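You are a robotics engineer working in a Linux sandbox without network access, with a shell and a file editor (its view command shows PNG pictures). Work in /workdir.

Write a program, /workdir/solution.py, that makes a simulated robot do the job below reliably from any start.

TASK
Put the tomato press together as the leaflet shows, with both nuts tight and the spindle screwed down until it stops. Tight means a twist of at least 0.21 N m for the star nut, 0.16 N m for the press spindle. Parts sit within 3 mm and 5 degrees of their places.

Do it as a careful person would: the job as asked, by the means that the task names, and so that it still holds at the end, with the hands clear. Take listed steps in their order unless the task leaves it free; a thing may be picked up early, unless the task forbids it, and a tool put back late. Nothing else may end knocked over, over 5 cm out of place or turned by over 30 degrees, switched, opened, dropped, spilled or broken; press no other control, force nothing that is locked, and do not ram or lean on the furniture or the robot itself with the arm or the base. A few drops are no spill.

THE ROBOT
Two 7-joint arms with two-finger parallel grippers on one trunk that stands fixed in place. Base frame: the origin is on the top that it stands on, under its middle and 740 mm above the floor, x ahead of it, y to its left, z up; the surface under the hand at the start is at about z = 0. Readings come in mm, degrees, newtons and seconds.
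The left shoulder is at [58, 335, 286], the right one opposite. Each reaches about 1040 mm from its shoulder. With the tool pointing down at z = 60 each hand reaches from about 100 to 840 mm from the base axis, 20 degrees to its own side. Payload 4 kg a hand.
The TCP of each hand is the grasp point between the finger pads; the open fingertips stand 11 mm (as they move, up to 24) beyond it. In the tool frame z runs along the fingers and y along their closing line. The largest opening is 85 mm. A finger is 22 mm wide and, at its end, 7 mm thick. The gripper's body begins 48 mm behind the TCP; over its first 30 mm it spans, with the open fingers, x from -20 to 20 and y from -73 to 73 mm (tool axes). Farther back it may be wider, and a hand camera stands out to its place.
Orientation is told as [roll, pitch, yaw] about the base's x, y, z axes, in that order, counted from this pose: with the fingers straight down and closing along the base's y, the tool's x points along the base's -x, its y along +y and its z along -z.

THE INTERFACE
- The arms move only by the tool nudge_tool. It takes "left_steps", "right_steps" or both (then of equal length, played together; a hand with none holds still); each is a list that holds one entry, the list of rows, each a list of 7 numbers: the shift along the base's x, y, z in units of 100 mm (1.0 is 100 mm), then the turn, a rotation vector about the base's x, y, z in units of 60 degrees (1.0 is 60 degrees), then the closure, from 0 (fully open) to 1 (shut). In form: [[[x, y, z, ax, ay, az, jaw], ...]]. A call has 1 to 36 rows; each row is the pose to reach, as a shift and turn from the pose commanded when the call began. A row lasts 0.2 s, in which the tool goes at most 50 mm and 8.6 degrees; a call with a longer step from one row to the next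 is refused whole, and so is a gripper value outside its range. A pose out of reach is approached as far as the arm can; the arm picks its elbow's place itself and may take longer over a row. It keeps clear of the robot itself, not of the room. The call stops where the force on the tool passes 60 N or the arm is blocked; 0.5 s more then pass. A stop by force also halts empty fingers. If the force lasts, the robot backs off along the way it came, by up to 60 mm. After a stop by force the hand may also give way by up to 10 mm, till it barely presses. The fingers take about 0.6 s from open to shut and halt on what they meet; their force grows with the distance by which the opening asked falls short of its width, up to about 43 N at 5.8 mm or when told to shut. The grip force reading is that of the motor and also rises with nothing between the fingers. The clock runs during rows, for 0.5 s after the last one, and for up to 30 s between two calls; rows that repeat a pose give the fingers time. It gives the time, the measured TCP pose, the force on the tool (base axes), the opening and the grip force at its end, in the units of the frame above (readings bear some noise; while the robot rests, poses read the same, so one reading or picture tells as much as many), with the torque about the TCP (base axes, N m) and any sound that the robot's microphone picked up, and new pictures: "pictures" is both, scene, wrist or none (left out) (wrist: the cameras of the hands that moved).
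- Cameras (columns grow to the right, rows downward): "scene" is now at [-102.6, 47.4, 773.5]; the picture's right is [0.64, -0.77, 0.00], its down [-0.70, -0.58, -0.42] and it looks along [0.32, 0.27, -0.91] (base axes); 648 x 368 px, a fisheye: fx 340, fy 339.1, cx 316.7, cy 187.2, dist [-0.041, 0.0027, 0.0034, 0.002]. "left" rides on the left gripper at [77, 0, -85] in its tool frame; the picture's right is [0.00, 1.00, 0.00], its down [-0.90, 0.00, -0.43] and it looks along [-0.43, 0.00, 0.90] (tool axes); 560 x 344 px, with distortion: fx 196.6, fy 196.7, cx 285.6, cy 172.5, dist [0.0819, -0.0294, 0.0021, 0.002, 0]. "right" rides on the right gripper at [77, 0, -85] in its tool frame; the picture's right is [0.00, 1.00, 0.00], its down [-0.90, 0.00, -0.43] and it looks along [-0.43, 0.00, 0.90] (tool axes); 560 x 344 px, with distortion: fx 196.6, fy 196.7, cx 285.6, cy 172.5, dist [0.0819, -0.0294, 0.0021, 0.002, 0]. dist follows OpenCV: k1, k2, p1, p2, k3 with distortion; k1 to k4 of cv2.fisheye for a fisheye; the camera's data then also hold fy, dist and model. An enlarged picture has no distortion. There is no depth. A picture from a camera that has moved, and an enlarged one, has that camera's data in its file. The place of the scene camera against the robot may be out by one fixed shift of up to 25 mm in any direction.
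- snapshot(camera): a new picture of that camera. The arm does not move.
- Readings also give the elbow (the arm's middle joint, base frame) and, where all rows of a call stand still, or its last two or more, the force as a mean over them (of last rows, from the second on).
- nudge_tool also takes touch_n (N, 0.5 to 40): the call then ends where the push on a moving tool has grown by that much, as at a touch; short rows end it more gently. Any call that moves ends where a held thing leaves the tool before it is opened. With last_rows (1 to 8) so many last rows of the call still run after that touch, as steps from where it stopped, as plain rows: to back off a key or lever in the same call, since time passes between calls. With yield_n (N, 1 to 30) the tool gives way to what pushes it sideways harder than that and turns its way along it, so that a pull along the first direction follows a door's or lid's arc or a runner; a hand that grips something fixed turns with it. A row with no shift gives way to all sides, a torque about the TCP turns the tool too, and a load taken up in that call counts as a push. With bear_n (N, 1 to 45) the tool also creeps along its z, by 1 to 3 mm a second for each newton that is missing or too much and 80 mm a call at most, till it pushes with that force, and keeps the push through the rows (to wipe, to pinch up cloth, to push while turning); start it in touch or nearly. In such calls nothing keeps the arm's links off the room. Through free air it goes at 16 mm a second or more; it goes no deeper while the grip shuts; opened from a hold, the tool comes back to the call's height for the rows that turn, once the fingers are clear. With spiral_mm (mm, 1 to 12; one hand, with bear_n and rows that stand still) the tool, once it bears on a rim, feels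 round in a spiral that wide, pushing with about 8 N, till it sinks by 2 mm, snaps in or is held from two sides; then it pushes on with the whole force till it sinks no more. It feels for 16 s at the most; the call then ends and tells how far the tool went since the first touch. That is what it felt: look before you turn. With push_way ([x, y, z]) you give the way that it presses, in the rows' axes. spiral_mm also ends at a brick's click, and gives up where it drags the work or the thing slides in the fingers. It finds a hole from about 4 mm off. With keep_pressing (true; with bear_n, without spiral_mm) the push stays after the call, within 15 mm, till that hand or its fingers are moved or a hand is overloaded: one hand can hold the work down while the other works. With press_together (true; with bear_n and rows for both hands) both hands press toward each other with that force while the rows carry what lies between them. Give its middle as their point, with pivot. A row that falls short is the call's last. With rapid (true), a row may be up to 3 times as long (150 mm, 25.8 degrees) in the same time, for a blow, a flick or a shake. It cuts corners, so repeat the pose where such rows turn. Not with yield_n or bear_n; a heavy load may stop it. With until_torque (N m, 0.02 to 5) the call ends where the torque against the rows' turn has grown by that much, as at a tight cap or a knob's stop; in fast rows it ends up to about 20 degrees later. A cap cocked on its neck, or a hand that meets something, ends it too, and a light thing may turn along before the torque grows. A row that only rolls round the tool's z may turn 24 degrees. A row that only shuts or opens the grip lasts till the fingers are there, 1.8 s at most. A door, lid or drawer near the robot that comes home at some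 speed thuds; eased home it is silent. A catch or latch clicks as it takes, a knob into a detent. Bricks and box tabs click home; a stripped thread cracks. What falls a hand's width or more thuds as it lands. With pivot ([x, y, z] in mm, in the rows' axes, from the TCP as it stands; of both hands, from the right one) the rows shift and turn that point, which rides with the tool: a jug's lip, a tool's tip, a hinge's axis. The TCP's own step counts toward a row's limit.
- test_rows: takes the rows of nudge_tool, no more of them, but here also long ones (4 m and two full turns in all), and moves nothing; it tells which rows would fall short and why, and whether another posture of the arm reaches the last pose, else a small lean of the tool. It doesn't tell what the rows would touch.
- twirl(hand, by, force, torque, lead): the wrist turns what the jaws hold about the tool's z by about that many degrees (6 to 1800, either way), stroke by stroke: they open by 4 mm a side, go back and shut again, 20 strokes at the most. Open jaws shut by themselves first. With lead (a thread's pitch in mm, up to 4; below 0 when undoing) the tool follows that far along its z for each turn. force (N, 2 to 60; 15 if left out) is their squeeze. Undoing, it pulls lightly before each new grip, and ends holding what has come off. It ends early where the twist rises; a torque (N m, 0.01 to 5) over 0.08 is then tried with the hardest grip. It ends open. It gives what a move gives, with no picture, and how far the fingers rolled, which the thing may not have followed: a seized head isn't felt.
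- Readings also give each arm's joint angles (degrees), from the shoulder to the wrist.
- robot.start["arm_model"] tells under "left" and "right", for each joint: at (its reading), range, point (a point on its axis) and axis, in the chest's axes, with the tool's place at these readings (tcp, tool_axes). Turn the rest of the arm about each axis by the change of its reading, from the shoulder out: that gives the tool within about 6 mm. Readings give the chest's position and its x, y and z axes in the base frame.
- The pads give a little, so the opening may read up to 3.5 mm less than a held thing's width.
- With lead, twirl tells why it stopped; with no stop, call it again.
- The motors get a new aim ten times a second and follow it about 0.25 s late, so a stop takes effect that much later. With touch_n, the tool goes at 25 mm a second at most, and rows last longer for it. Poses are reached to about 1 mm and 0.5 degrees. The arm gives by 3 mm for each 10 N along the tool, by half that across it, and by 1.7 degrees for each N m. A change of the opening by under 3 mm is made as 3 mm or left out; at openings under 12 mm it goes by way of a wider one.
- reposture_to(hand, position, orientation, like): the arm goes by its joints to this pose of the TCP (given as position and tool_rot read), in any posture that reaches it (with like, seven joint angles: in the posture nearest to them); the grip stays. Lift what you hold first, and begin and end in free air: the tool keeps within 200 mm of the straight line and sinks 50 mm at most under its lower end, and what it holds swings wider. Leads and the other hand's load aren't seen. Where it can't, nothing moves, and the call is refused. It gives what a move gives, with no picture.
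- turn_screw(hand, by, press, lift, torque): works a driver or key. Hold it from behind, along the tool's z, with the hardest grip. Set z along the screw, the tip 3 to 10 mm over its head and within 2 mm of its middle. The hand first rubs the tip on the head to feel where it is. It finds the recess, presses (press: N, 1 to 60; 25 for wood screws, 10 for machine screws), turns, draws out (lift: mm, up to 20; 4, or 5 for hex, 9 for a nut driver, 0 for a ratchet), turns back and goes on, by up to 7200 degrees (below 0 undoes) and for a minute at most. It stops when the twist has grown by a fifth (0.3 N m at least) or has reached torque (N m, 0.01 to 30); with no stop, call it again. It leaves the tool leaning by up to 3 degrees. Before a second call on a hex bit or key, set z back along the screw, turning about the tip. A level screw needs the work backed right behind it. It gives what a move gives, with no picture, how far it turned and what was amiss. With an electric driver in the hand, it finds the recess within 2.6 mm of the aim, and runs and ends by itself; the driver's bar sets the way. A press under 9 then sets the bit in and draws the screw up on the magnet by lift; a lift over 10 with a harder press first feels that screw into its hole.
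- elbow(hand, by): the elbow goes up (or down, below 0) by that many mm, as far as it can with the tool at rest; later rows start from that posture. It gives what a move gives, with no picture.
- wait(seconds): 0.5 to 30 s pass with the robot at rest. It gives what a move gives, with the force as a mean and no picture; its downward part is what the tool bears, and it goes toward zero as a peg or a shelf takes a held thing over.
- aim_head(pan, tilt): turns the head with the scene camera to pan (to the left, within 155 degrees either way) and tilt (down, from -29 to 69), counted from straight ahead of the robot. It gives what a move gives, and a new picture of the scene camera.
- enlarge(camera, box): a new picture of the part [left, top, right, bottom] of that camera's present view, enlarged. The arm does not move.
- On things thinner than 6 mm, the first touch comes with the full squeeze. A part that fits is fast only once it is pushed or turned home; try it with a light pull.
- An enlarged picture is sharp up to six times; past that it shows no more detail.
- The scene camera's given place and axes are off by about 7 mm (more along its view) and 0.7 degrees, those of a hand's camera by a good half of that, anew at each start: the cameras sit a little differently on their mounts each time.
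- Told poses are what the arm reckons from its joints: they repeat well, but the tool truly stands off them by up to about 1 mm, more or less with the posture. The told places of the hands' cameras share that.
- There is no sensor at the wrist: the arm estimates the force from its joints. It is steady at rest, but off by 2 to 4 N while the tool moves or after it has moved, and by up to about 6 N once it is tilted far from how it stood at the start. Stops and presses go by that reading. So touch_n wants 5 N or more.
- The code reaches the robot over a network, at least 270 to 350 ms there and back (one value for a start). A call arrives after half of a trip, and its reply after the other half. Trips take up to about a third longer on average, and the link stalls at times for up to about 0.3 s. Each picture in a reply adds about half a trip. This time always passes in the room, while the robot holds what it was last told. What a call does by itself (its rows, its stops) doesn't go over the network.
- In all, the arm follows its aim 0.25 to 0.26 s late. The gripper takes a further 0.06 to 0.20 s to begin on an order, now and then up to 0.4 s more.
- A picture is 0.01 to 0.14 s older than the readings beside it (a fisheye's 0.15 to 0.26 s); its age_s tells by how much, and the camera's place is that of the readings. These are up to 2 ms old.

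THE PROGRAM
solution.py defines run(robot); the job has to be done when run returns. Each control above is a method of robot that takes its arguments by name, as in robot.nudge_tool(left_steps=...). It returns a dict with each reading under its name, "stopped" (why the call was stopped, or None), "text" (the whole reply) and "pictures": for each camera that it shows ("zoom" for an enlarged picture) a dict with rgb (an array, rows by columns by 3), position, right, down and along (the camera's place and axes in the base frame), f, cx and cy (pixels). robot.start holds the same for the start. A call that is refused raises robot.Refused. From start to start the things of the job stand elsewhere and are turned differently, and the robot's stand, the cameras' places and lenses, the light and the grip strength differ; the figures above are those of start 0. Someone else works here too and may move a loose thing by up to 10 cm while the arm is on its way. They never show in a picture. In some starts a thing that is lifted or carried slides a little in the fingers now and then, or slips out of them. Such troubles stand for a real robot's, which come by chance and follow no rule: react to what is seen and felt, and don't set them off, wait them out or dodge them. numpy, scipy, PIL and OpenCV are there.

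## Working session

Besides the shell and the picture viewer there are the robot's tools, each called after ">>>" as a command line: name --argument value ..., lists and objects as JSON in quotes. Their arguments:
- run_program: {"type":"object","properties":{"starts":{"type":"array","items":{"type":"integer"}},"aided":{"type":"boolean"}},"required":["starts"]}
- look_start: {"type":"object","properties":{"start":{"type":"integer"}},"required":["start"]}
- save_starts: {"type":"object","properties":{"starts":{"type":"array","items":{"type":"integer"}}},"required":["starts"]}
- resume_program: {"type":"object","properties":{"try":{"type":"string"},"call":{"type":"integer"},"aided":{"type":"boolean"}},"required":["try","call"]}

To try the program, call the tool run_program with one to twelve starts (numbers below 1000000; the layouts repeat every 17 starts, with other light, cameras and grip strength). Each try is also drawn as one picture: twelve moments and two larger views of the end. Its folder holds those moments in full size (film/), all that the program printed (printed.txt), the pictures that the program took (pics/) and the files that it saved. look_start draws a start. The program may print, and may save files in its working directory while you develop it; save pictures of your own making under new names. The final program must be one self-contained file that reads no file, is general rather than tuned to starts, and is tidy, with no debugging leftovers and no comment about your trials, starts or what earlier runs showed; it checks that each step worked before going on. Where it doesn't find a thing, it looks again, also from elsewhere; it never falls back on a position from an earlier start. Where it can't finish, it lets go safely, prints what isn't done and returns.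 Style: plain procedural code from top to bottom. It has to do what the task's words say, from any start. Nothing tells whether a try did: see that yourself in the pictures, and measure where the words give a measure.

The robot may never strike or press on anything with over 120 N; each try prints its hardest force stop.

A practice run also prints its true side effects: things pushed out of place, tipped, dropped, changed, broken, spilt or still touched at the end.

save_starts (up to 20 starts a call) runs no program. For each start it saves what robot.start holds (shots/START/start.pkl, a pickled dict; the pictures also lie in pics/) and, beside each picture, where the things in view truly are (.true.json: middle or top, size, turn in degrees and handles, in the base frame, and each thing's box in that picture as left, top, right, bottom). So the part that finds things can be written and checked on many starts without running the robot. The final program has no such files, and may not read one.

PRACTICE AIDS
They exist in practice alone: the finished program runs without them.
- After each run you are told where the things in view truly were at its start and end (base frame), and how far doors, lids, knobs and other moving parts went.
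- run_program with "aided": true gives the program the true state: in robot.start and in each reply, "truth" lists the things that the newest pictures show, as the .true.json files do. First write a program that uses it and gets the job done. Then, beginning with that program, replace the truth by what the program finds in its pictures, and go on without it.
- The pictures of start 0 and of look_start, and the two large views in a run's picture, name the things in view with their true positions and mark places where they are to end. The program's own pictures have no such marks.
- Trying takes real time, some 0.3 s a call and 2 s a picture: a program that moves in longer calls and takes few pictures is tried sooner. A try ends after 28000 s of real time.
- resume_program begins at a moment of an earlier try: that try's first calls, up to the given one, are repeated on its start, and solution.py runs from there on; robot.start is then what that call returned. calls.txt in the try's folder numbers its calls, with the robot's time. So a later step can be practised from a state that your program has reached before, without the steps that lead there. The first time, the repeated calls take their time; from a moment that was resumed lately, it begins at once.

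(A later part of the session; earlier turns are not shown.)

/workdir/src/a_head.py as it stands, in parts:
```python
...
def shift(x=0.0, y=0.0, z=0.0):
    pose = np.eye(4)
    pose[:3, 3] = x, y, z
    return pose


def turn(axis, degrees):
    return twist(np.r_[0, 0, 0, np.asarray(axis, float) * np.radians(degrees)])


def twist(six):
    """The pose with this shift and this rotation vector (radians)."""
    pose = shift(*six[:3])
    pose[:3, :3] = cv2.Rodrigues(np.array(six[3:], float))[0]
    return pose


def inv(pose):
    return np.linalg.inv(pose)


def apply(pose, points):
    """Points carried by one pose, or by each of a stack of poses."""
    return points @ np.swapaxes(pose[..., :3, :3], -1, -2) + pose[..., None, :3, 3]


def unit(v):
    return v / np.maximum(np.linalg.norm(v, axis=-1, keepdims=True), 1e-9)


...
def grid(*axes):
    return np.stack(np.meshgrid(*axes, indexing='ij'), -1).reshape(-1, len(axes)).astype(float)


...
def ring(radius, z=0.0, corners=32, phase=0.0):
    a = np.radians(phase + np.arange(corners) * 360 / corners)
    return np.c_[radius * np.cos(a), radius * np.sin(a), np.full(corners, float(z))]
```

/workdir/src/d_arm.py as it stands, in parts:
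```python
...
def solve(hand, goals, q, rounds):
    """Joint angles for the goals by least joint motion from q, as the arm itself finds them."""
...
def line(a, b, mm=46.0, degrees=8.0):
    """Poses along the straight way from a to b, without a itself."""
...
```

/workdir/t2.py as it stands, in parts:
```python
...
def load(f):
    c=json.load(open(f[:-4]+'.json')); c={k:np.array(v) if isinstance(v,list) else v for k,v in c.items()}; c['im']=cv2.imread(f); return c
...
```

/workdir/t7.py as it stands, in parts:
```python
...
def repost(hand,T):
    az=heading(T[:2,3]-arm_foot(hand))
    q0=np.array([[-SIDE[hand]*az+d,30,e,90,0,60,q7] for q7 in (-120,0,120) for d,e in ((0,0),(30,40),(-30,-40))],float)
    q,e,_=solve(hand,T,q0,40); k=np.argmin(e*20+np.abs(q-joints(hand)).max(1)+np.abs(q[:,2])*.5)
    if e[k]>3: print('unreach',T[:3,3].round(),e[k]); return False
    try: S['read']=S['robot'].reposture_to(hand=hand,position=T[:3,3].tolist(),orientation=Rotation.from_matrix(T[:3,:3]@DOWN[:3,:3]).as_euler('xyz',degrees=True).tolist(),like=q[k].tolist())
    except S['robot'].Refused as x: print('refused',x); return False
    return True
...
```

View /workdir/pics/a.png

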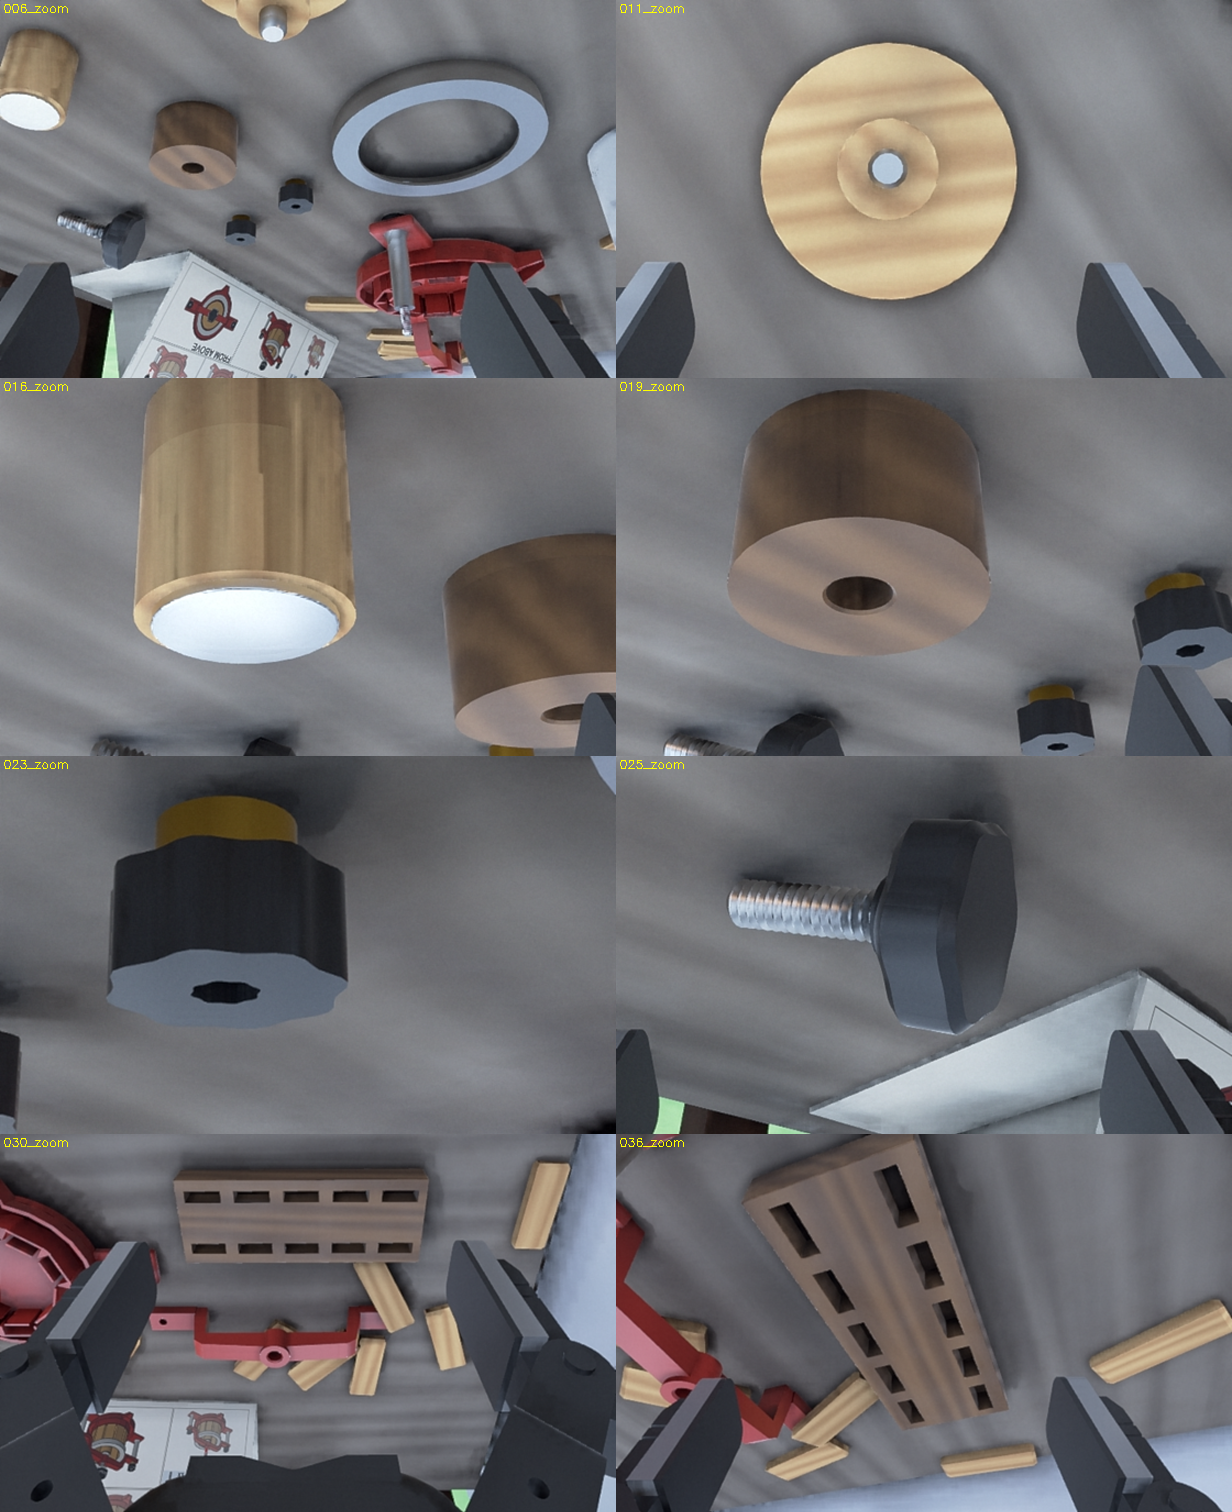

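View /workdir/pics/b.png

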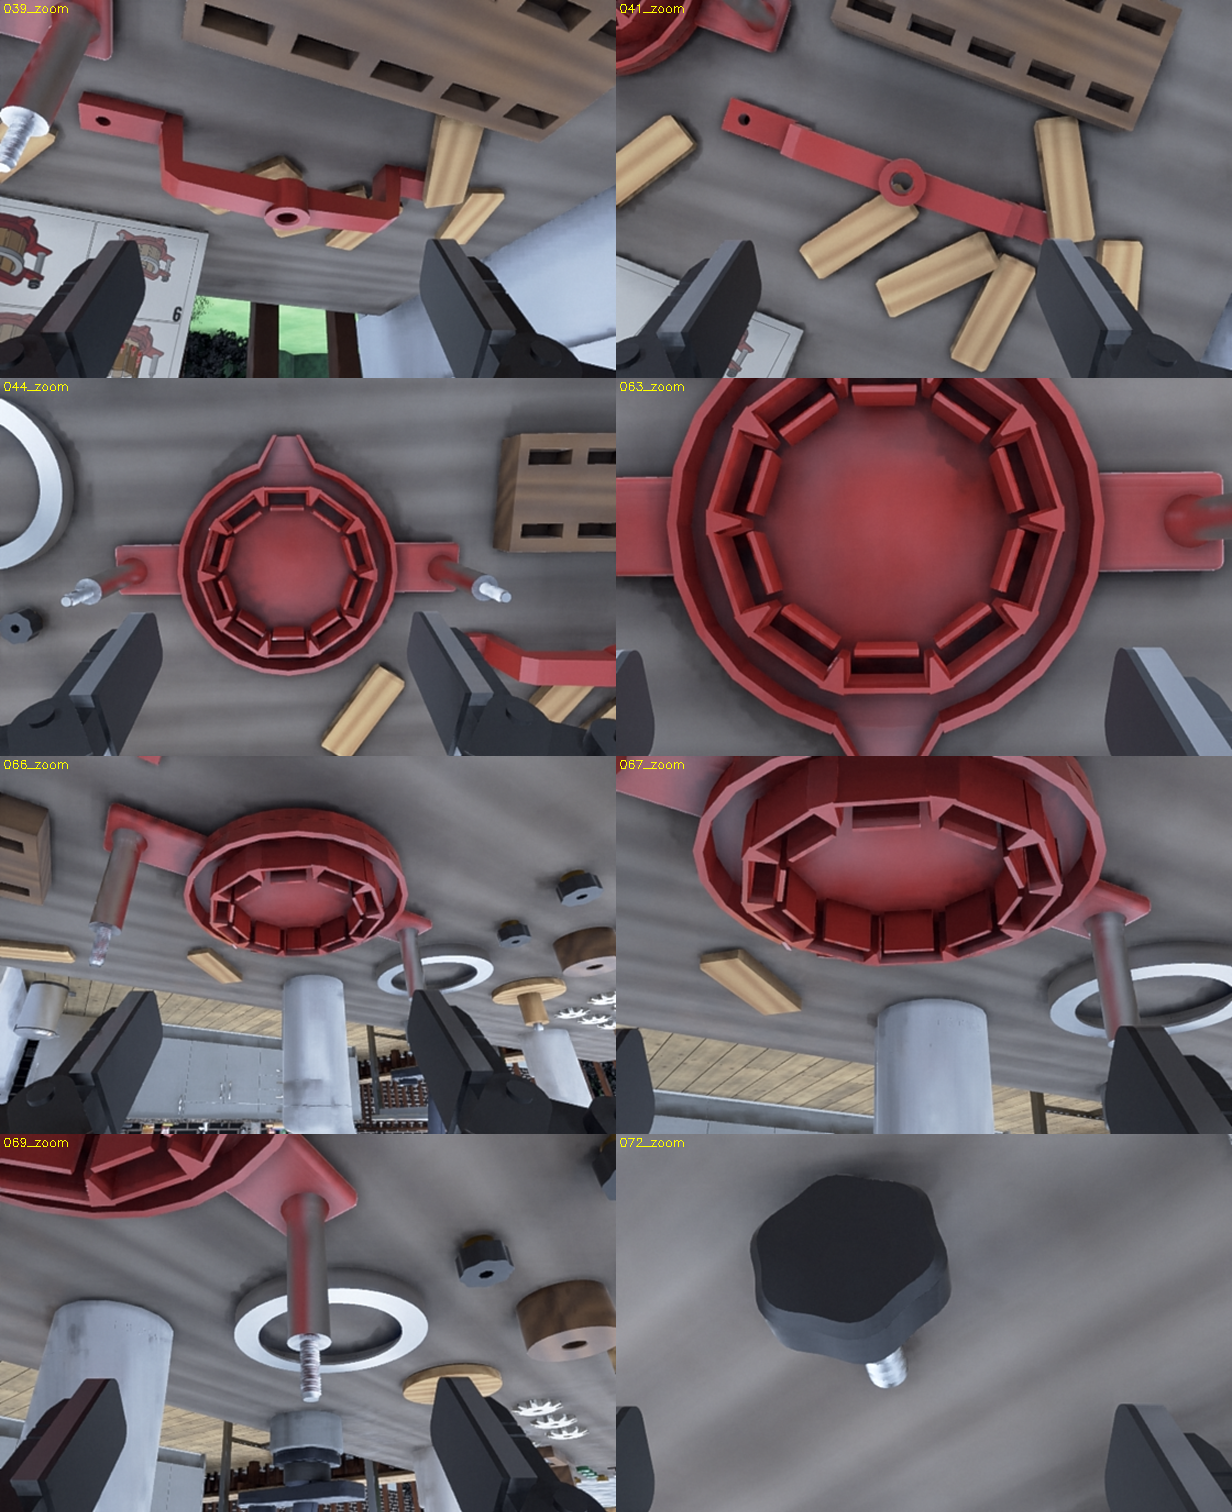

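```bash
cd /workdir
cat > src/b_shape.py <<'E'

# ---------------------------------------------------------------- shapes

def loft(low, high, round_=False, colour=None, edges='lsh'):
    """A convex solid between two polygons; edges names those that show: low, side, high."""
    low, high = np.array(low, float), np.array(high, float)
    middle = (low.mean(0) + high.mean(0)) / 2
    normals = np.cross(np.roll(high, -1, 0) - low, high - np.roll(low, -1, 0))
    caps = [np.cross(p - p.mean(0), np.roll(p, -1, 0) - p.mean(0)).sum(0) for p in (low, high)]
    normals, anchors = unit(np.vstack([normals, caps])), np.vstack([low, low[0], high[0]])
    normals *= np.sign(((anchors - middle) * normals).sum(1))[:, None]
    return dict(low=low, high=high, normals=normals, offsets=(normals * anchors).sum(1), middle=middle,
                radius=np.linalg.norm(np.vstack([low, high]) - middle, axis=1).max(),
                round=round_, colour=colour, edges=edges)


def oblong(x0, x1, y0, y1, z):
    return np.array([[x0, y0, z], [x1, y0, z], [x1, y1, z], [x0, y1, z]], float)


def cuboid(x0, x1, y0, y1, z0, z1, colour=None, edges='lsh'):
    return loft(oblong(x0, x1, y0, y1, z0), oblong(x0, x1, y0, y1, z1), False, colour, edges)


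def drum(radius, z0, z1, colour=None, edges='lsh', x=0.0, corners=32):
    return loft(ring(radius, z0, corners) + x * X, ring(radius, z1, corners) + x * X, True, colour, edges)


def lobed(radius, depth, lobes, z):
    outline = ring(1.0, 0.0, 8 * lobes)
    return outline * (radius - depth * (1 - np.cos(np.arange(8 * lobes) * np.pi / 4)) / 2)[:, None] + z * Z


def inside(solid, points, margin=0.0):
    return (points @ solid['normals'].T - solid['offsets']).max(-1) < margin


def make_shape(solids, lines=(), step=4.0):
    """Solids with sample points on their edges and faces. A line is (polygon, normal) drawn on a face."""
    segments, spots = [], []
    for solid in solids:
        low, high, normals = solid['low'], solid['high'], solid['normals']
        for i in range(len(low)):
            j = (i + 1) % len(low)
            for kind, a, b, other in (('l', low[i], low[j], -2), ('h', high[i], high[j], -1), ('s', low[j], high[j], j)):
                if kind in solid['edges']:
                    segments.append((a, b, normals[i], normals[other], kind == 's' and solid['round']))
            if solid['colour'] and (not solid['round'] or i % 3 == 0):
                for u, v in grid([0.2, 0.8] if not solid['round'] else [0.5], [0.1, 0.5, 0.9]):
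                    a, b = low[i] + u * (low[j] - low[i]), high[i] + u * (high[j] - high[i])
                    spots.append((a + v * (b - a), normals[i], solid['colour']))
                for cap, normal in ((low, normals[-2]), (high, normals[-1])):
                    spots.append((0.8 * cap[i] + 0.2 * cap.mean(0), normal, solid['colour']))
    for polygon, normal in lines:
        segments += [(a, b, normal, normal, False) for a, b in zip(polygon[:-1], polygon[1:])]
    rows = []
    for a, b, first, second, outline_only in segments:
        count = int(max(1, round(np.linalg.norm(b - a) / step)))
        rows += [np.r_[a + (b - a) * (k + 0.5) / count, unit(b - a), first, second, outline_only] for k in range(count)]
    rows = np.array(rows)
    spots = [s for s in spots if not any(inside(solid, s[0] + 0.3 * s[1]) for solid in solids)]
    corners = np.vstack([solid[k] for solid in solids for k in ('low', 'high')])
    return dict(solids=solids, points=rows[:, :3], along=rows[:, 3:6], first=rows[:, 6:9], second=rows[:, 9:12],
                outline_only=rows[:, 12] > 0, corners=corners, middle=(corners.min(0) + corners.max(0)) / 2,
                radius=np.linalg.norm(np.ptp(corners, axis=0)) / 2,
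                spots=np.array([s[0] for s in spots]), spot_normals=np.array([s[1] for s in spots]),
                spot_colours=np.array([s[2] for s in spots]))


def closed(polygon):
    return np.vstack([polygon, polygon[:1]])


def hidden(solids, pose, eye, points):
    """Which of the points these solids, at this pose, hide from the eye."""
    back = inv(pose)
    eye = apply(back, eye[None])[0]
    rays = apply(back, points) - eye
    ways = unit(rays)
    result = np.zeros(len(points), bool)
    for solid in solids:
        near = np.flatnonzero(~result & (np.linalg.norm(np.cross(ways, solid['middle'] - eye), axis=1) < solid['radius']))
        if len(near):
            slope = rays[near] @ solid['normals'].T
            cut = (solid['offsets'] - 0.25 - solid['normals'] @ eye) / np.where(np.abs(slope) < 1e-9, 1e-9, slope)
            enter = np.where(slope < 0, cut, 0).max(1)
            result[near] = enter < np.where(slope >= 0, cut, 1).min(1).clip(max=1)
    return result


def fingertip(opening):
    """How far the fingertips stand beyond the TCP at this opening."""
    return np.sqrt(57.15 ** 2 - (opening / 2 - 5.3) ** 2) - 32.4


def hand_solids(opening):
    """The pads and their backs, then the links, the body and what is mounted on it."""
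    half, tip = opening / 2, fingertip(opening)
    knee = -64 - 27 * opening / 85
    link = [(half + 1, tip - 39), (half + 15, tip - 39), (half + 33, tip - 49), (max(70, half + 30), knee), (55, -98), (7, -89)]
    pads, links = [], []
    for side in (1, -1):
        pads += [cuboid(-11, 11, side * half, side * (half + 7), tip - 37.5, tip),
                 cuboid(-11, 11, side * (half + 7), side * (half + 13.5), tip - 42, tip - 6.5)]
        links.append(loft(*[[(x, side * y, z) for y, z in link] for x in (-20, 20)]))
    return pads + links + [cuboid(-20, 20, -25, 25, -100, -46), drum(40, -230, -98, corners=12),
                           cuboid(-56, -30, -15, 15, -123, -83), cuboid(35, 99, -15, 15, -120, -78),
                           cuboid(30, 86, -46, 46, -162, -122)]

E
cat > src/c_see.py <<'E'

# ---------------------------------------------------------------- pictures

def project(view, points):
    """Pixels and depths of points."""
    local = (points - view['eye']) @ view['axes']
    depth = np.maximum(local[..., 2], 1.0)
    return local[..., :2] * (view['f'] / depth)[..., None] + view['centre'], depth


def lookup(image, pixels):
    """The image's values at these pixels; zero outside of it."""
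    flat = pixels.reshape(-1, 2).astype(np.float32)
    padded = np.zeros((len(flat) // 4096 + 1, 4096, 2), np.float32)
    padded.reshape(-1, 2)[:len(flat)] = flat
    values = cv2.remap(image, padded if len(flat) >= 4096 else padded[:, :len(flat) + 1], None, cv2.INTER_LINEAR)
    return values.reshape((-1,) + image.shape[2:])[:len(flat)].reshape(pixels.shape[:-1] + image.shape[2:])


def in_frame(view, pixels, border=2):
    return ((pixels > border) & (pixels < np.array(view['tone'].shape[1::-1]) - 1 - border)).all(-1)


def tones(rgb):
    """Brightness, redness and yellowness, as logarithms, so that exposure and colour cast only shift them."""
    r, g, b = np.moveaxis(np.log(rgb.astype(np.float32) + 8), 2, 0)
    return np.dstack([(r + g + b) / 3, r - g, g - b])


def shown_edges(shape, pose, view, others):
    """The edge samples of a shape that this view should show."""
    rays = apply(inv(pose), view['eye'][None])[0] - shape['points']
    first, second = ((rays * shape[k]).sum(1) > 0 for k in ('first', 'second'))
    points = apply(pose, shape['points'])
    index = np.flatnonzero(np.where(shape['outline_only'], first != second, first | second)
                           & in_frame(view, project(view, points)[0]))
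    for solids, place in [(shape['solids'], pose)] + view['blocks'] + list(others):
        index = index[~hidden(solids, place, view['eye'], points[index])]
    return index


def find_edges(view, points, along, reach):
    """For edge samples: the pixel, its normal, how far off along it the picture has an edge, and how clear that is."""
    pixels, depth = project(view, points)
    step = project(view, points + along)[0] - pixels
    tangent = unit(step)
    normal = tangent[:, ::-1] * [1, -1]
    size = int(np.clip(np.ceil(reach * view['f'] / np.median(depth)), 2, 30))
    offsets = np.arange(-size - 2, size + 3)
    strip = (pixels[:, None, None] + offsets[:, None, None] * normal[:, None, None]
             + np.array([-2.0, 0, 2])[:, None] * tangent[:, None, None])
    profile = lookup(view['tone'], strip.clip(0, np.array(view['tone'].shape[1::-1]) - 1)).mean(2)
    slope = np.linalg.norm(profile[:, 2:] - profile[:, :-2], axis=2)
    before, here, after = slope[:, :-2], slope[:, 1:-1], slope[:, 2:]
    clear = here / (here + 0.12) * ((here >= before) & (here >= after))
    best = (clear * np.exp(-0.8 * (offsets[2:-2] / size) ** 2)).argmax(1)
    a, b, c, clear = (v[np.arange(len(points)), best] for v in (before, here, after, clear))
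    off = best - size + ((a - c) / np.minimum(2 * (a - 2 * b + c), -1e-6)).clip(-0.5, 0.5)
    clear = clear * (b > 0.045) * (np.linalg.norm(step, axis=1) * depth / view['f'] > 0.25)
    return pixels, normal, off, clear, depth


def fit(shape, pose, views, slack, others=(), reaches=(4, 3, 2, 1.2, 0.8)):
    """Move a shape till its edges lie on those in the views.

    slack says how far it may go along and about its own three axes (mm, degrees).
    Returns the pose and the share of its shown edges that the pictures bear out.
    """
    slack = np.array(slack, float) * np.repeat([1, np.pi / 180], 3) + 1e-6
    total, support = np.zeros(6), 0.0
    for reach in reaches:
        rows, misses, weights, scales = [], [], [], []
        for view in views:
            index = shown_edges(shape, pose, view, others)
            if len(index) < 4:
                continue
            local = shape['points'][index]
            pixels, normal, off, clear, depth = find_edges(view, apply(pose, local), shape['along'][index] @ pose[:3, :3].T, reach)
            sideways = np.c_[normal, -((pixels - view['centre']) * normal).sum(1) / view['f']] @ view['axes'].T @ pose[:3, :3]
            rows.append(np.hstack([sideways, np.cross(local, sideways)]))
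            misses.append(off * depth / view['f'])
            weights.append(clear)
            scales.append(np.maximum(reach / 3, 0.5 * depth / view['f']))
        if not rows:
            return pose, 0.0
        rows, misses, weights, scales = (np.concatenate(v) for v in (rows, misses, weights, scales))
        step = np.zeros(6)
        for n in range(6):
            w = weights / (1 + ((misses - rows @ step) / (scales * (2 if n < 2 else 1))) ** 2) ** 2 / (2 * scales) ** 2
            step = np.linalg.solve((rows.T * w) @ rows + np.diag(slack ** -2), (rows.T * w) @ misses - total / slack ** 2)
        pose, total = pose @ twist(step), total + step
        support = np.mean((weights > 0.3) & (np.abs(misses - rows @ step) < np.maximum(0.7, 2 * scales)))
    return pose, support

E
cat > dev.py <<'E'
import json,pickle,glob,sys,time,os
for _f in sorted(glob.glob('/workdir/src/[a-y]_*.py')): exec(compile(open(_f).read(),_f,'exec'))
np.set_printoptions(precision=2,suppress=True,linewidth=170)
MOUNT=np.eye(4); MOUNT[:3,:3]=np.array([[0,1,0],[-.9028,0,-.43],[-.43,0,.9028]]).T; MOUNT[:3,3]=77,0,-85
def rawview(p,rgb,fix=np.eye(4),opening=85.2):
    cam=np.eye(4); cam[:3,:3]=np.array([p['right'],p['down'],p['along']]).T; cam[:3,3]=p['position']
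    c=cam@fix
    return dict(told=cam,eye=c[:3,3],axes=c[:3,:3],f=p['f'],centre=np.array([p['cx'],p['cy']]),tone=tones(rgb),rgb=rgb,blocks=[(hand_solids(opening)[:7],cam@inv(MOUNT))])
def loadview(f,fix=np.eye(4)):
    return rawview(json.load(open(f[:-4]+'.json')),cv2.imread(f)[...,::-1].copy(),fix)
def setfix(v,fix):
    c=v['told']@fix; v['eye']=c[:3,3]; v['axes']=c[:3,:3]
def overlay(v,items,sc=2,others=(),gamma=1):
    im=cv2.resize((255*(v['rgb'][...,::-1]/255.)**gamma).astype('u1'),None,fx=sc,fy=sc,interpolation=cv2.INTER_CUBIC)
    for n,(sh,pose) in enumerate(items):
        i=shown_edges(sh,pose,v,others); px=project(v,apply(pose,sh['points'][i]))[0]
        for p in (px+.5)*sc-.5: cv2.circle(im,(int(round(p[0])),int(round(p[1]))),1,[(0,255,0),(255,255,0),(255,0,255),(0,255,255)][n%4],-1)
    return im
def sheet(ims,cols,f='/workdir/pics/a.png'):
    H=max(i.shape[0] for i in ims);W=max(i.shape[1] for i in ims)
    M=np.zeros(((len(ims)+cols-1)//cols*H,cols*W,3),np.uint8)
    for k,i in enumerate(ims): M[k//cols*H:k//cols*H+i.shape[0],k%cols*W:k%cols*W+i.shape[1]]=i
    cv2.imwrite(f,M)
def plane(v,o,a,b,ur,vr,s,gs=10,gamma=1):
    U,V=np.meshgrid(np.arange(ur[0],ur[1],1/s),np.arange(vr[0],vr[1],1/s))
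    im=lookup(v['rgb'][...,::-1].copy(),project(v,np.array(o)+U[...,None]*np.array(a)+V[...,None]*np.array(b))[0])
    im=(255*(im/255.)**gamma).astype('u1'); g=im.copy()
    for x in range(-600,600,gs):
        cv2.line(g,(int((x-ur[0])*s),0),(int((x-ur[0])*s),5000),(0,255,255),1);cv2.line(g,(0,int((x-vr[0])*s)),(5000,int((x-vr[0])*s)),(0,255,255),1)
    im=cv2.addWeighted(im,.75,g,.25,0)
    for x in range(-600,600,gs):
        cv2.putText(im,str(x),(int((x-ur[0])*s)-8,10),0,.33,(255,255,0));cv2.putText(im,str(x),(0,int((x-vr[0])*s)+3),0,.33,(255,255,0))
    return im
E
cat > t8.py <<'E'
from dev import *
D='runs/008_start11/pics/%03d_zoom.png'
V={k:loadview(D%k) for k in (44,45,50,51,56,57,62,63,66,67,69)}
# pixel-centre convention
a,b=V[62],V[63]
for d in (0,-.5):
    M=np.array([[a['f']/b['f'],0,0],[0,a['f']/b['f'],0]]); M[:,2]=a['centre']+d-(b['centre']+d)*a['f']/b['f']
    w=cv2.warpAffine(a['tone'][...,0],M,(560,344),flags=cv2.WARP_INVERSE_MAP|cv2.INTER_CUBIC)
    print(d,cv2.phaseCorrelate(w,cv2.GaussianBlur(b['tone'][...,0],(0,0),.8),cv2.createHanningWindow((560,344),cv2.CV_32F)))
sheet([plane(V[63],[266,490,32],[0,-1,0],[1,0,0],(-100,100),(-100,100),3.2),plane(V[69],[266,360,0],[-.5,.866,0],[0,0,-1],(-50,50),(-125,20),4.4),
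 plane(V[62],[266,490,8],[0,-1,0],[1,0,0],(-160,160),(-130,110),2,20),plane(loadview(D%39),[355,770,0],[0,-1,0],[0,0,-1],(-160,160),(-100,30),2,20)],2)
E
python3 t8.py
```

```text
0 ((0.560233421475175, 0.2635989162672274), 1.0158192177613576)
-0.5 ((0.06719649658896287, -0.19564108239632105), 0.951021029183894)
```

View /workdir/pics/a.png

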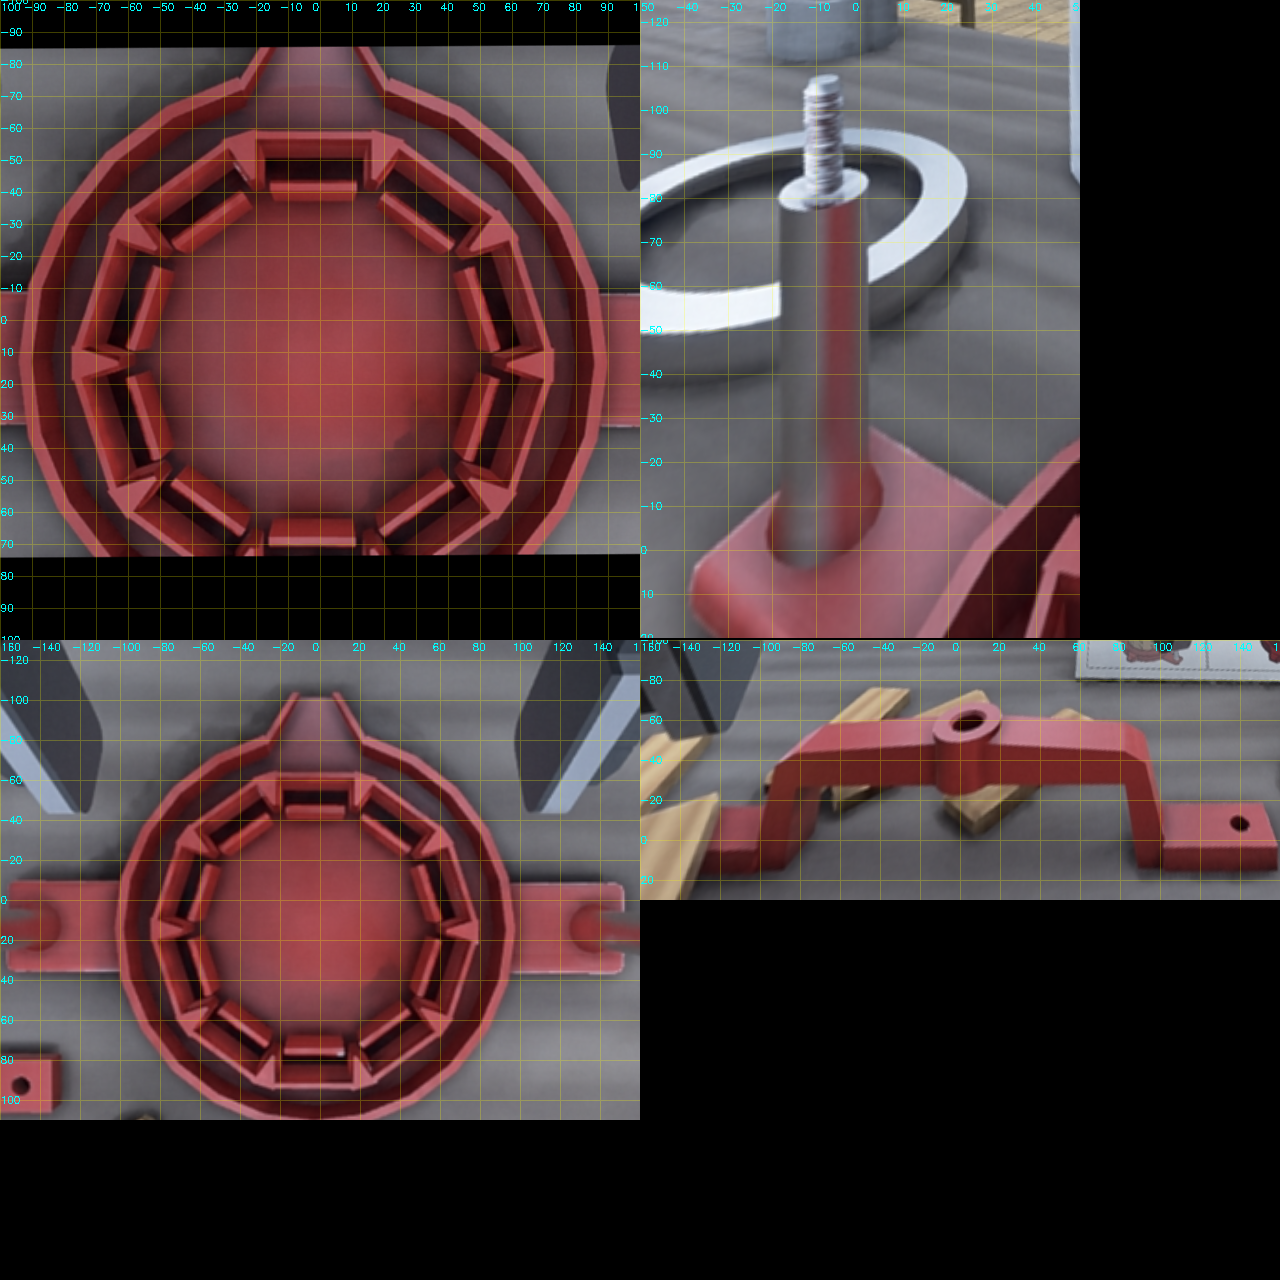

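```bash
cd /workdir; sed -i "s/centre=np.array(\[p\['cx'\],p\['cy'\]\])/centre=np.array([p['cx'],p['cy']])-.5/" dev.py; cat >> dev.py <<'E'
from scipy.optimize import least_squares
import builtins
def parfit(build,par,free,views,fixes=None,reaches=(4,3,2,1.5,1,.7,.7),verbose=True):
    """build(par)->[(shape,pose)]; fixes: name->list of views whose hand-eye twist is par[name+i]"""
    G=globals(); par=dict(par)
    def setcams(p):
        for n,vs in (fixes or {}).items():
            for v in vs: setfix(v,twist(np.array([p[n+str(i)] for i in range(6)])*np.repeat([1,np.pi/180],3)))
    for reach in reaches:
        rec=[]; G['round']=lambda x:(rec.append(builtins.round(x)),rec[-1])[1]
        items=build(par); setcams(par); obs=[]
        for v in views:
            for n,(sh,pose) in enumerate(items):
                if 'only' in v and n not in v['only']: continue
                i=shown_edges(sh,pose,v,[(s['solids'],q) for m,(s,q) in enumerate(items) if m!=n and 'only' not in v])
                if len(i)<3: continue
                px,nm,off,cl,dp=find_edges(v,apply(pose,sh['points'][i]),sh['along'][i]@pose[:3,:3].T,reach)
                obs.append((v,n,i,px+nm*off[:,None],nm,np.sqrt(cl)*dp/v['f']))
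        def res(x):
            p=dict(par,**dict(zip(free,x))); it=iter(rec); G['round']=lambda x:next(it)
            items=build(p); setcams(p)
            return np.concatenate([((project(v,apply(items[n][1],items[n][0]['points'][i]))[0]-px)*nm).sum(1)*w for v,n,i,px,nm,w in obs]+[(x-x0)*.05])
        x0=np.array([par[k] for k in free],float)
        r=least_squares(res,x0,loss='cauchy',f_scale=reach/5,max_nfev=6,diff_step=None)
        par.update(zip(free,r.x)); del G['round']
    setcams(par)
    if verbose: print('med',np.median(np.abs(r.fun)).round(3),{k:float(np.round(par[k],2)) for k in free})
    return par
E
cat > t9.py <<'E'
from dev import *
D='runs/008_start11/pics/%03d_zoom.png'
V=[loadview(D%k) for k in (44,45,50,51,56,57,62,63,66,67,69)]
def base(p):
    rim=ring(p['R'],p['zr'],24,-75)[:-1]; rin=ring(p['Ri'],p['zr'],24,-75)[:-1]
    lines=[(rim,Z),(rin,Z),(closed(ring(p['wo']/np.cos(np.pi/10),p['zw'],10)),Z)]
    for k in range(10):
        T=turn(Z,18+36*k)
        lines+=[(apply(T,np.array([[p['wi'],-p['hw'],p['zw']],[p['wi'],p['hw'],p['zw']]])),Z),(apply(T,closed(oblong(p['ti'],p['to'],-p['tw'],p['tw'],p['zt']))),Z)]
    for s in (1,-1):
        lines+=[(np.array([[s*23.3,-87,p['zr']],[s*p['sw'],-p['sl'],p['zr']]]),Z)]
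    so=[drum(p['R']-3,0,p['zr']-.3,'red','',corners=24)]
    for s in (1,-1):
        so+=[cuboid(s*92,s*p['el'],-p['ew'],p['ew'],0,p['ez'],'red','h'),drum(p['pr'],p['ez'],p['pz'],None,'sh',s*p['px'],16),drum(p['sr'],p['pz'],p['sz'],None,'sh',s*p['px'],12)]
    return [(make_shape(so,lines),shift(p['x'],p['y'],0)@turn(Z,p['yaw']))]
par=dict(R=90,Ri=86,zr=28,wo=71.5,wi=69,hw=18,zw=34,ti=52,to=54,tw=13,zt=34,sw=11,sl=113,el=151,ew=22,ez=8,pr=10,pz=86,px=135,sr=4,sz=112,x=278,y=490,yaw=-90,**{'c%d'%i:0 for i in range(6)})
par=parfit(base,par,['x','y','yaw','zr','zw','zt']+['c%d'%i for i in range(6)],V,{'c':V},(6,4,3))
par=parfit(base,par,[k for k in par if k not in('hw','el')],V,{'c':V},(3,2,1.5,1,.7))
sheet([overlay(V[k],base(par),1.25) for k in (0,3,5,7,9,10)],2)
pickle.dump(par,open('basepar.pkl','wb'))
E
time python3 t9.py
```

```text
med 0.687 {'x': 276.16, 'y': 489.95, 'yaw': -90.5, 'zr': 29.5, 'zw': 38.77, 'zt': 40.81, 'c0': 3.11, 'c1': 3.48, 'c2': -2.17, 'c3': 0.19, 'c4': -0.31, 'c5': 0.65}
med 0.107 {'R': 87.72, 'Ri': 87.72, 'zr': 32.32, 'wo': 70.07, 'wi': 67.5, 'zw': 42.5, 'ti': 51.95, 'to': 54.87, 'tw': 13.24, 'zt': 42.38, 'sw': 9.49, 'sl': 113.15, 'ew': 22.47, 'ez': 13.56, 'pr': 9.01, 'pz': 88.38, 'px': 134.98, 'sr': 3.87, 'sz': 112.1, 'x': 274.87, 'y': 489.24, 'yaw': -90.14, 'c0': 2.32, 'c1': 3.71, 'c2': -0.49, 'c3': -0.01, 'c4': 0.08, 'c5': 0.36}
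real	0m32.669s
user	0m36.895s
sys	0m0.159s
```

View /workdir/pics/a.png

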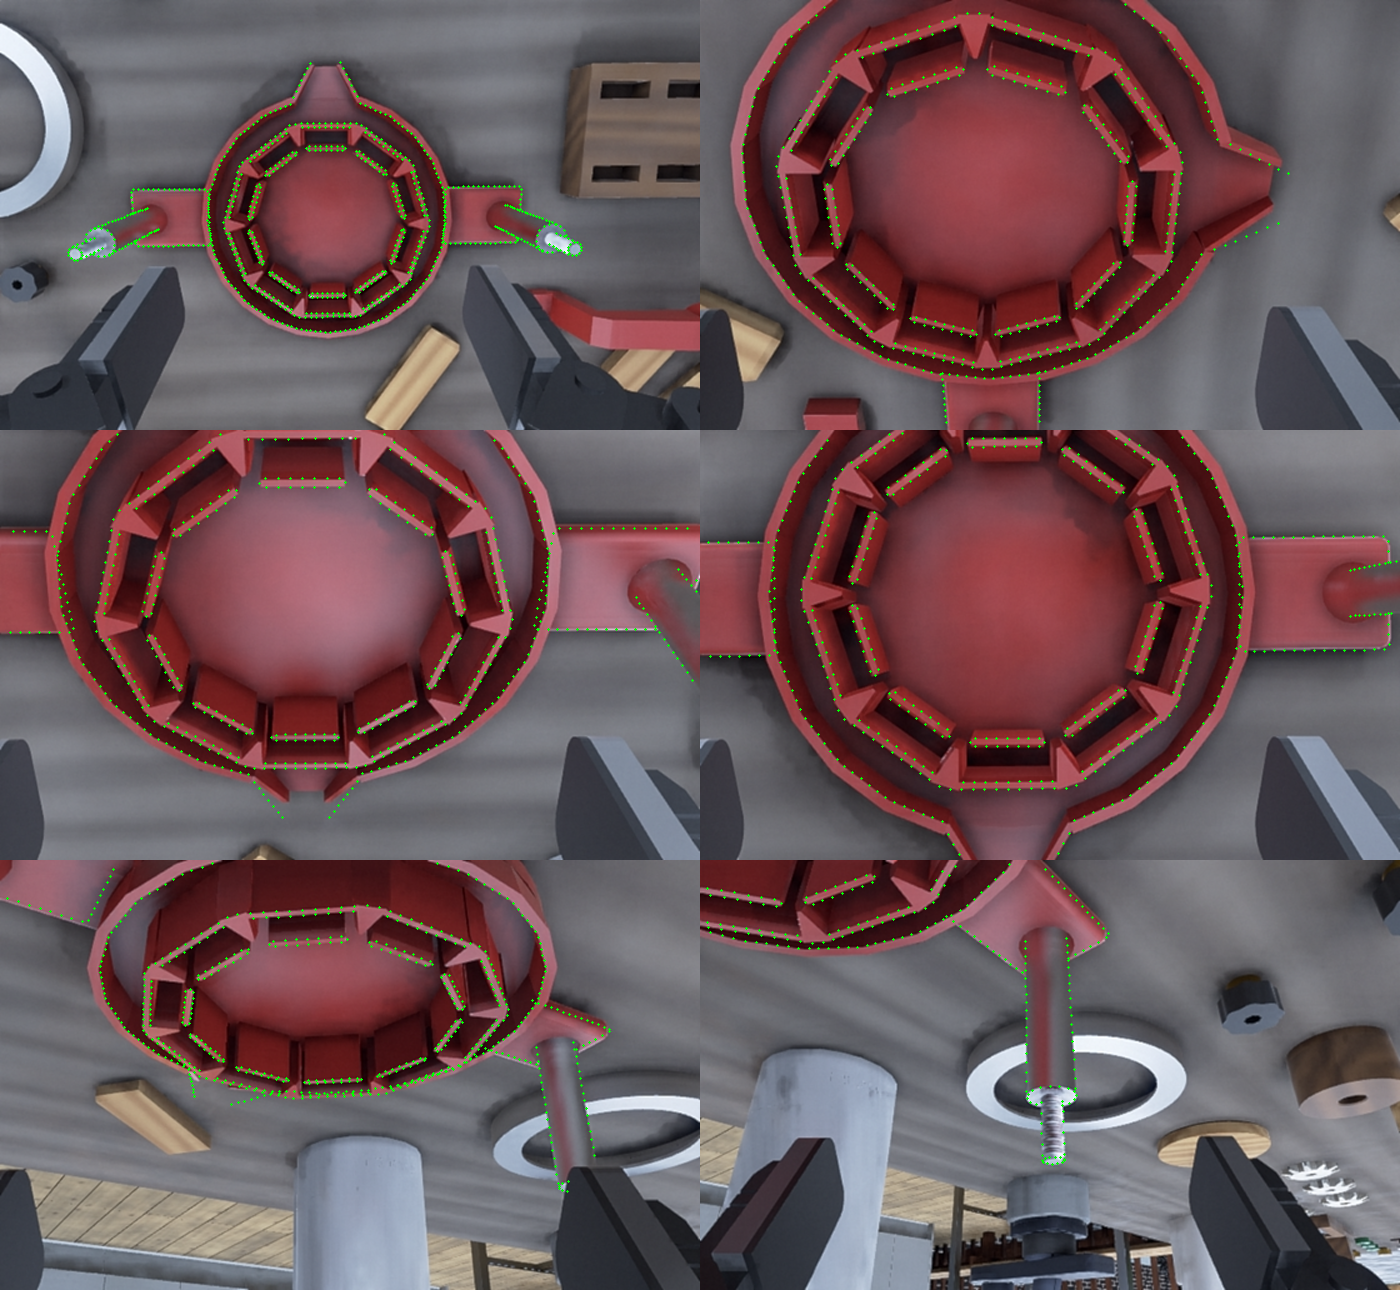

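```bash
cd /workdir; cat > t10.py <<'E'
exec(open('t9.py').read().split('par=dict')[0])
par=pickle.load(open('basepar.pkl','rb')); par['R']=92
par=parfit(base,par,[k for k in par if k not in('hw','el')],V,{'c':V},(1.5,1,.7))
fix=twist(np.array([par['c%d'%i] for i in range(6)])*np.repeat([1,np.pi/180],3)); np.save('fix008L.npy',fix)
W=[loadview(D%k,fix) for k in (30,)]
v=W[0]; v['blocks']=[]; tool=v['told']@inv(MOUNT)
sh=make_shape([cuboid(-11,11,s*42.6,s*49.6,-26.5,11,'dark') for s in (1,-1)],step=2)
a=overlay(v,[(sh,tool)],2.4,gamma=.6)
d=pickle.load(open('runs/007_start4/survey.pkl','rb')); P=[p for p in d['pics'] if p['tag']=='fingers']
ims=[cv2.resize(overlay(dict(rawview(p,cv2.imdecode(p['rgb'],1)),blocks=[]),[(sh,p['tool'])],1.2,gamma=.6),None,fx=1,fy=1) for p in P]
sheet([a,np.hstack(ims)],1)
for p in P: print(inv(p['tool'])@rawview(p,cv2.imdecode(p['rgb'],1))['told'])
E
python3 t10.py
```

```text
med 0.113 {'R': 92.33, 'Ri': 87.74, 'zr': 32.35, 'wo': 70.09, 'wi': 67.52, 'zw': 42.53, 'ti': 51.97, 'to': 54.93, 'tw': 13.25, 'zt': 42.39, 'sw': 9.5, 'sl': 113.13, 'ew': 22.27, 'ez': 14.98, 'pr': 9.02, 'pz': 88.47, 'px': 134.96, 'sr': 3.77, 'sz': 112.2, 'x': 274.87, 'y': 489.25, 'yaw': -90.13, 'c0': 2.36, 'c1': 3.88, 'c2': -0.62, 'c3': 0.02, 'c4': 0.07, 'c5': 0.34}
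[[  0.    -0.9   -0.43  77.76]
 [  1.     0.     0.    -0.41]
 [ -0.    -0.43   0.9  -83.97]
 [  0.     0.     0.     1.  ]]
[[  0.    -0.9   -0.43  77.47]
 [  1.     0.     0.    -0.98]
 [ -0.    -0.43   0.9  -85.16]
 [  0.     0.     0.     1.  ]]
```

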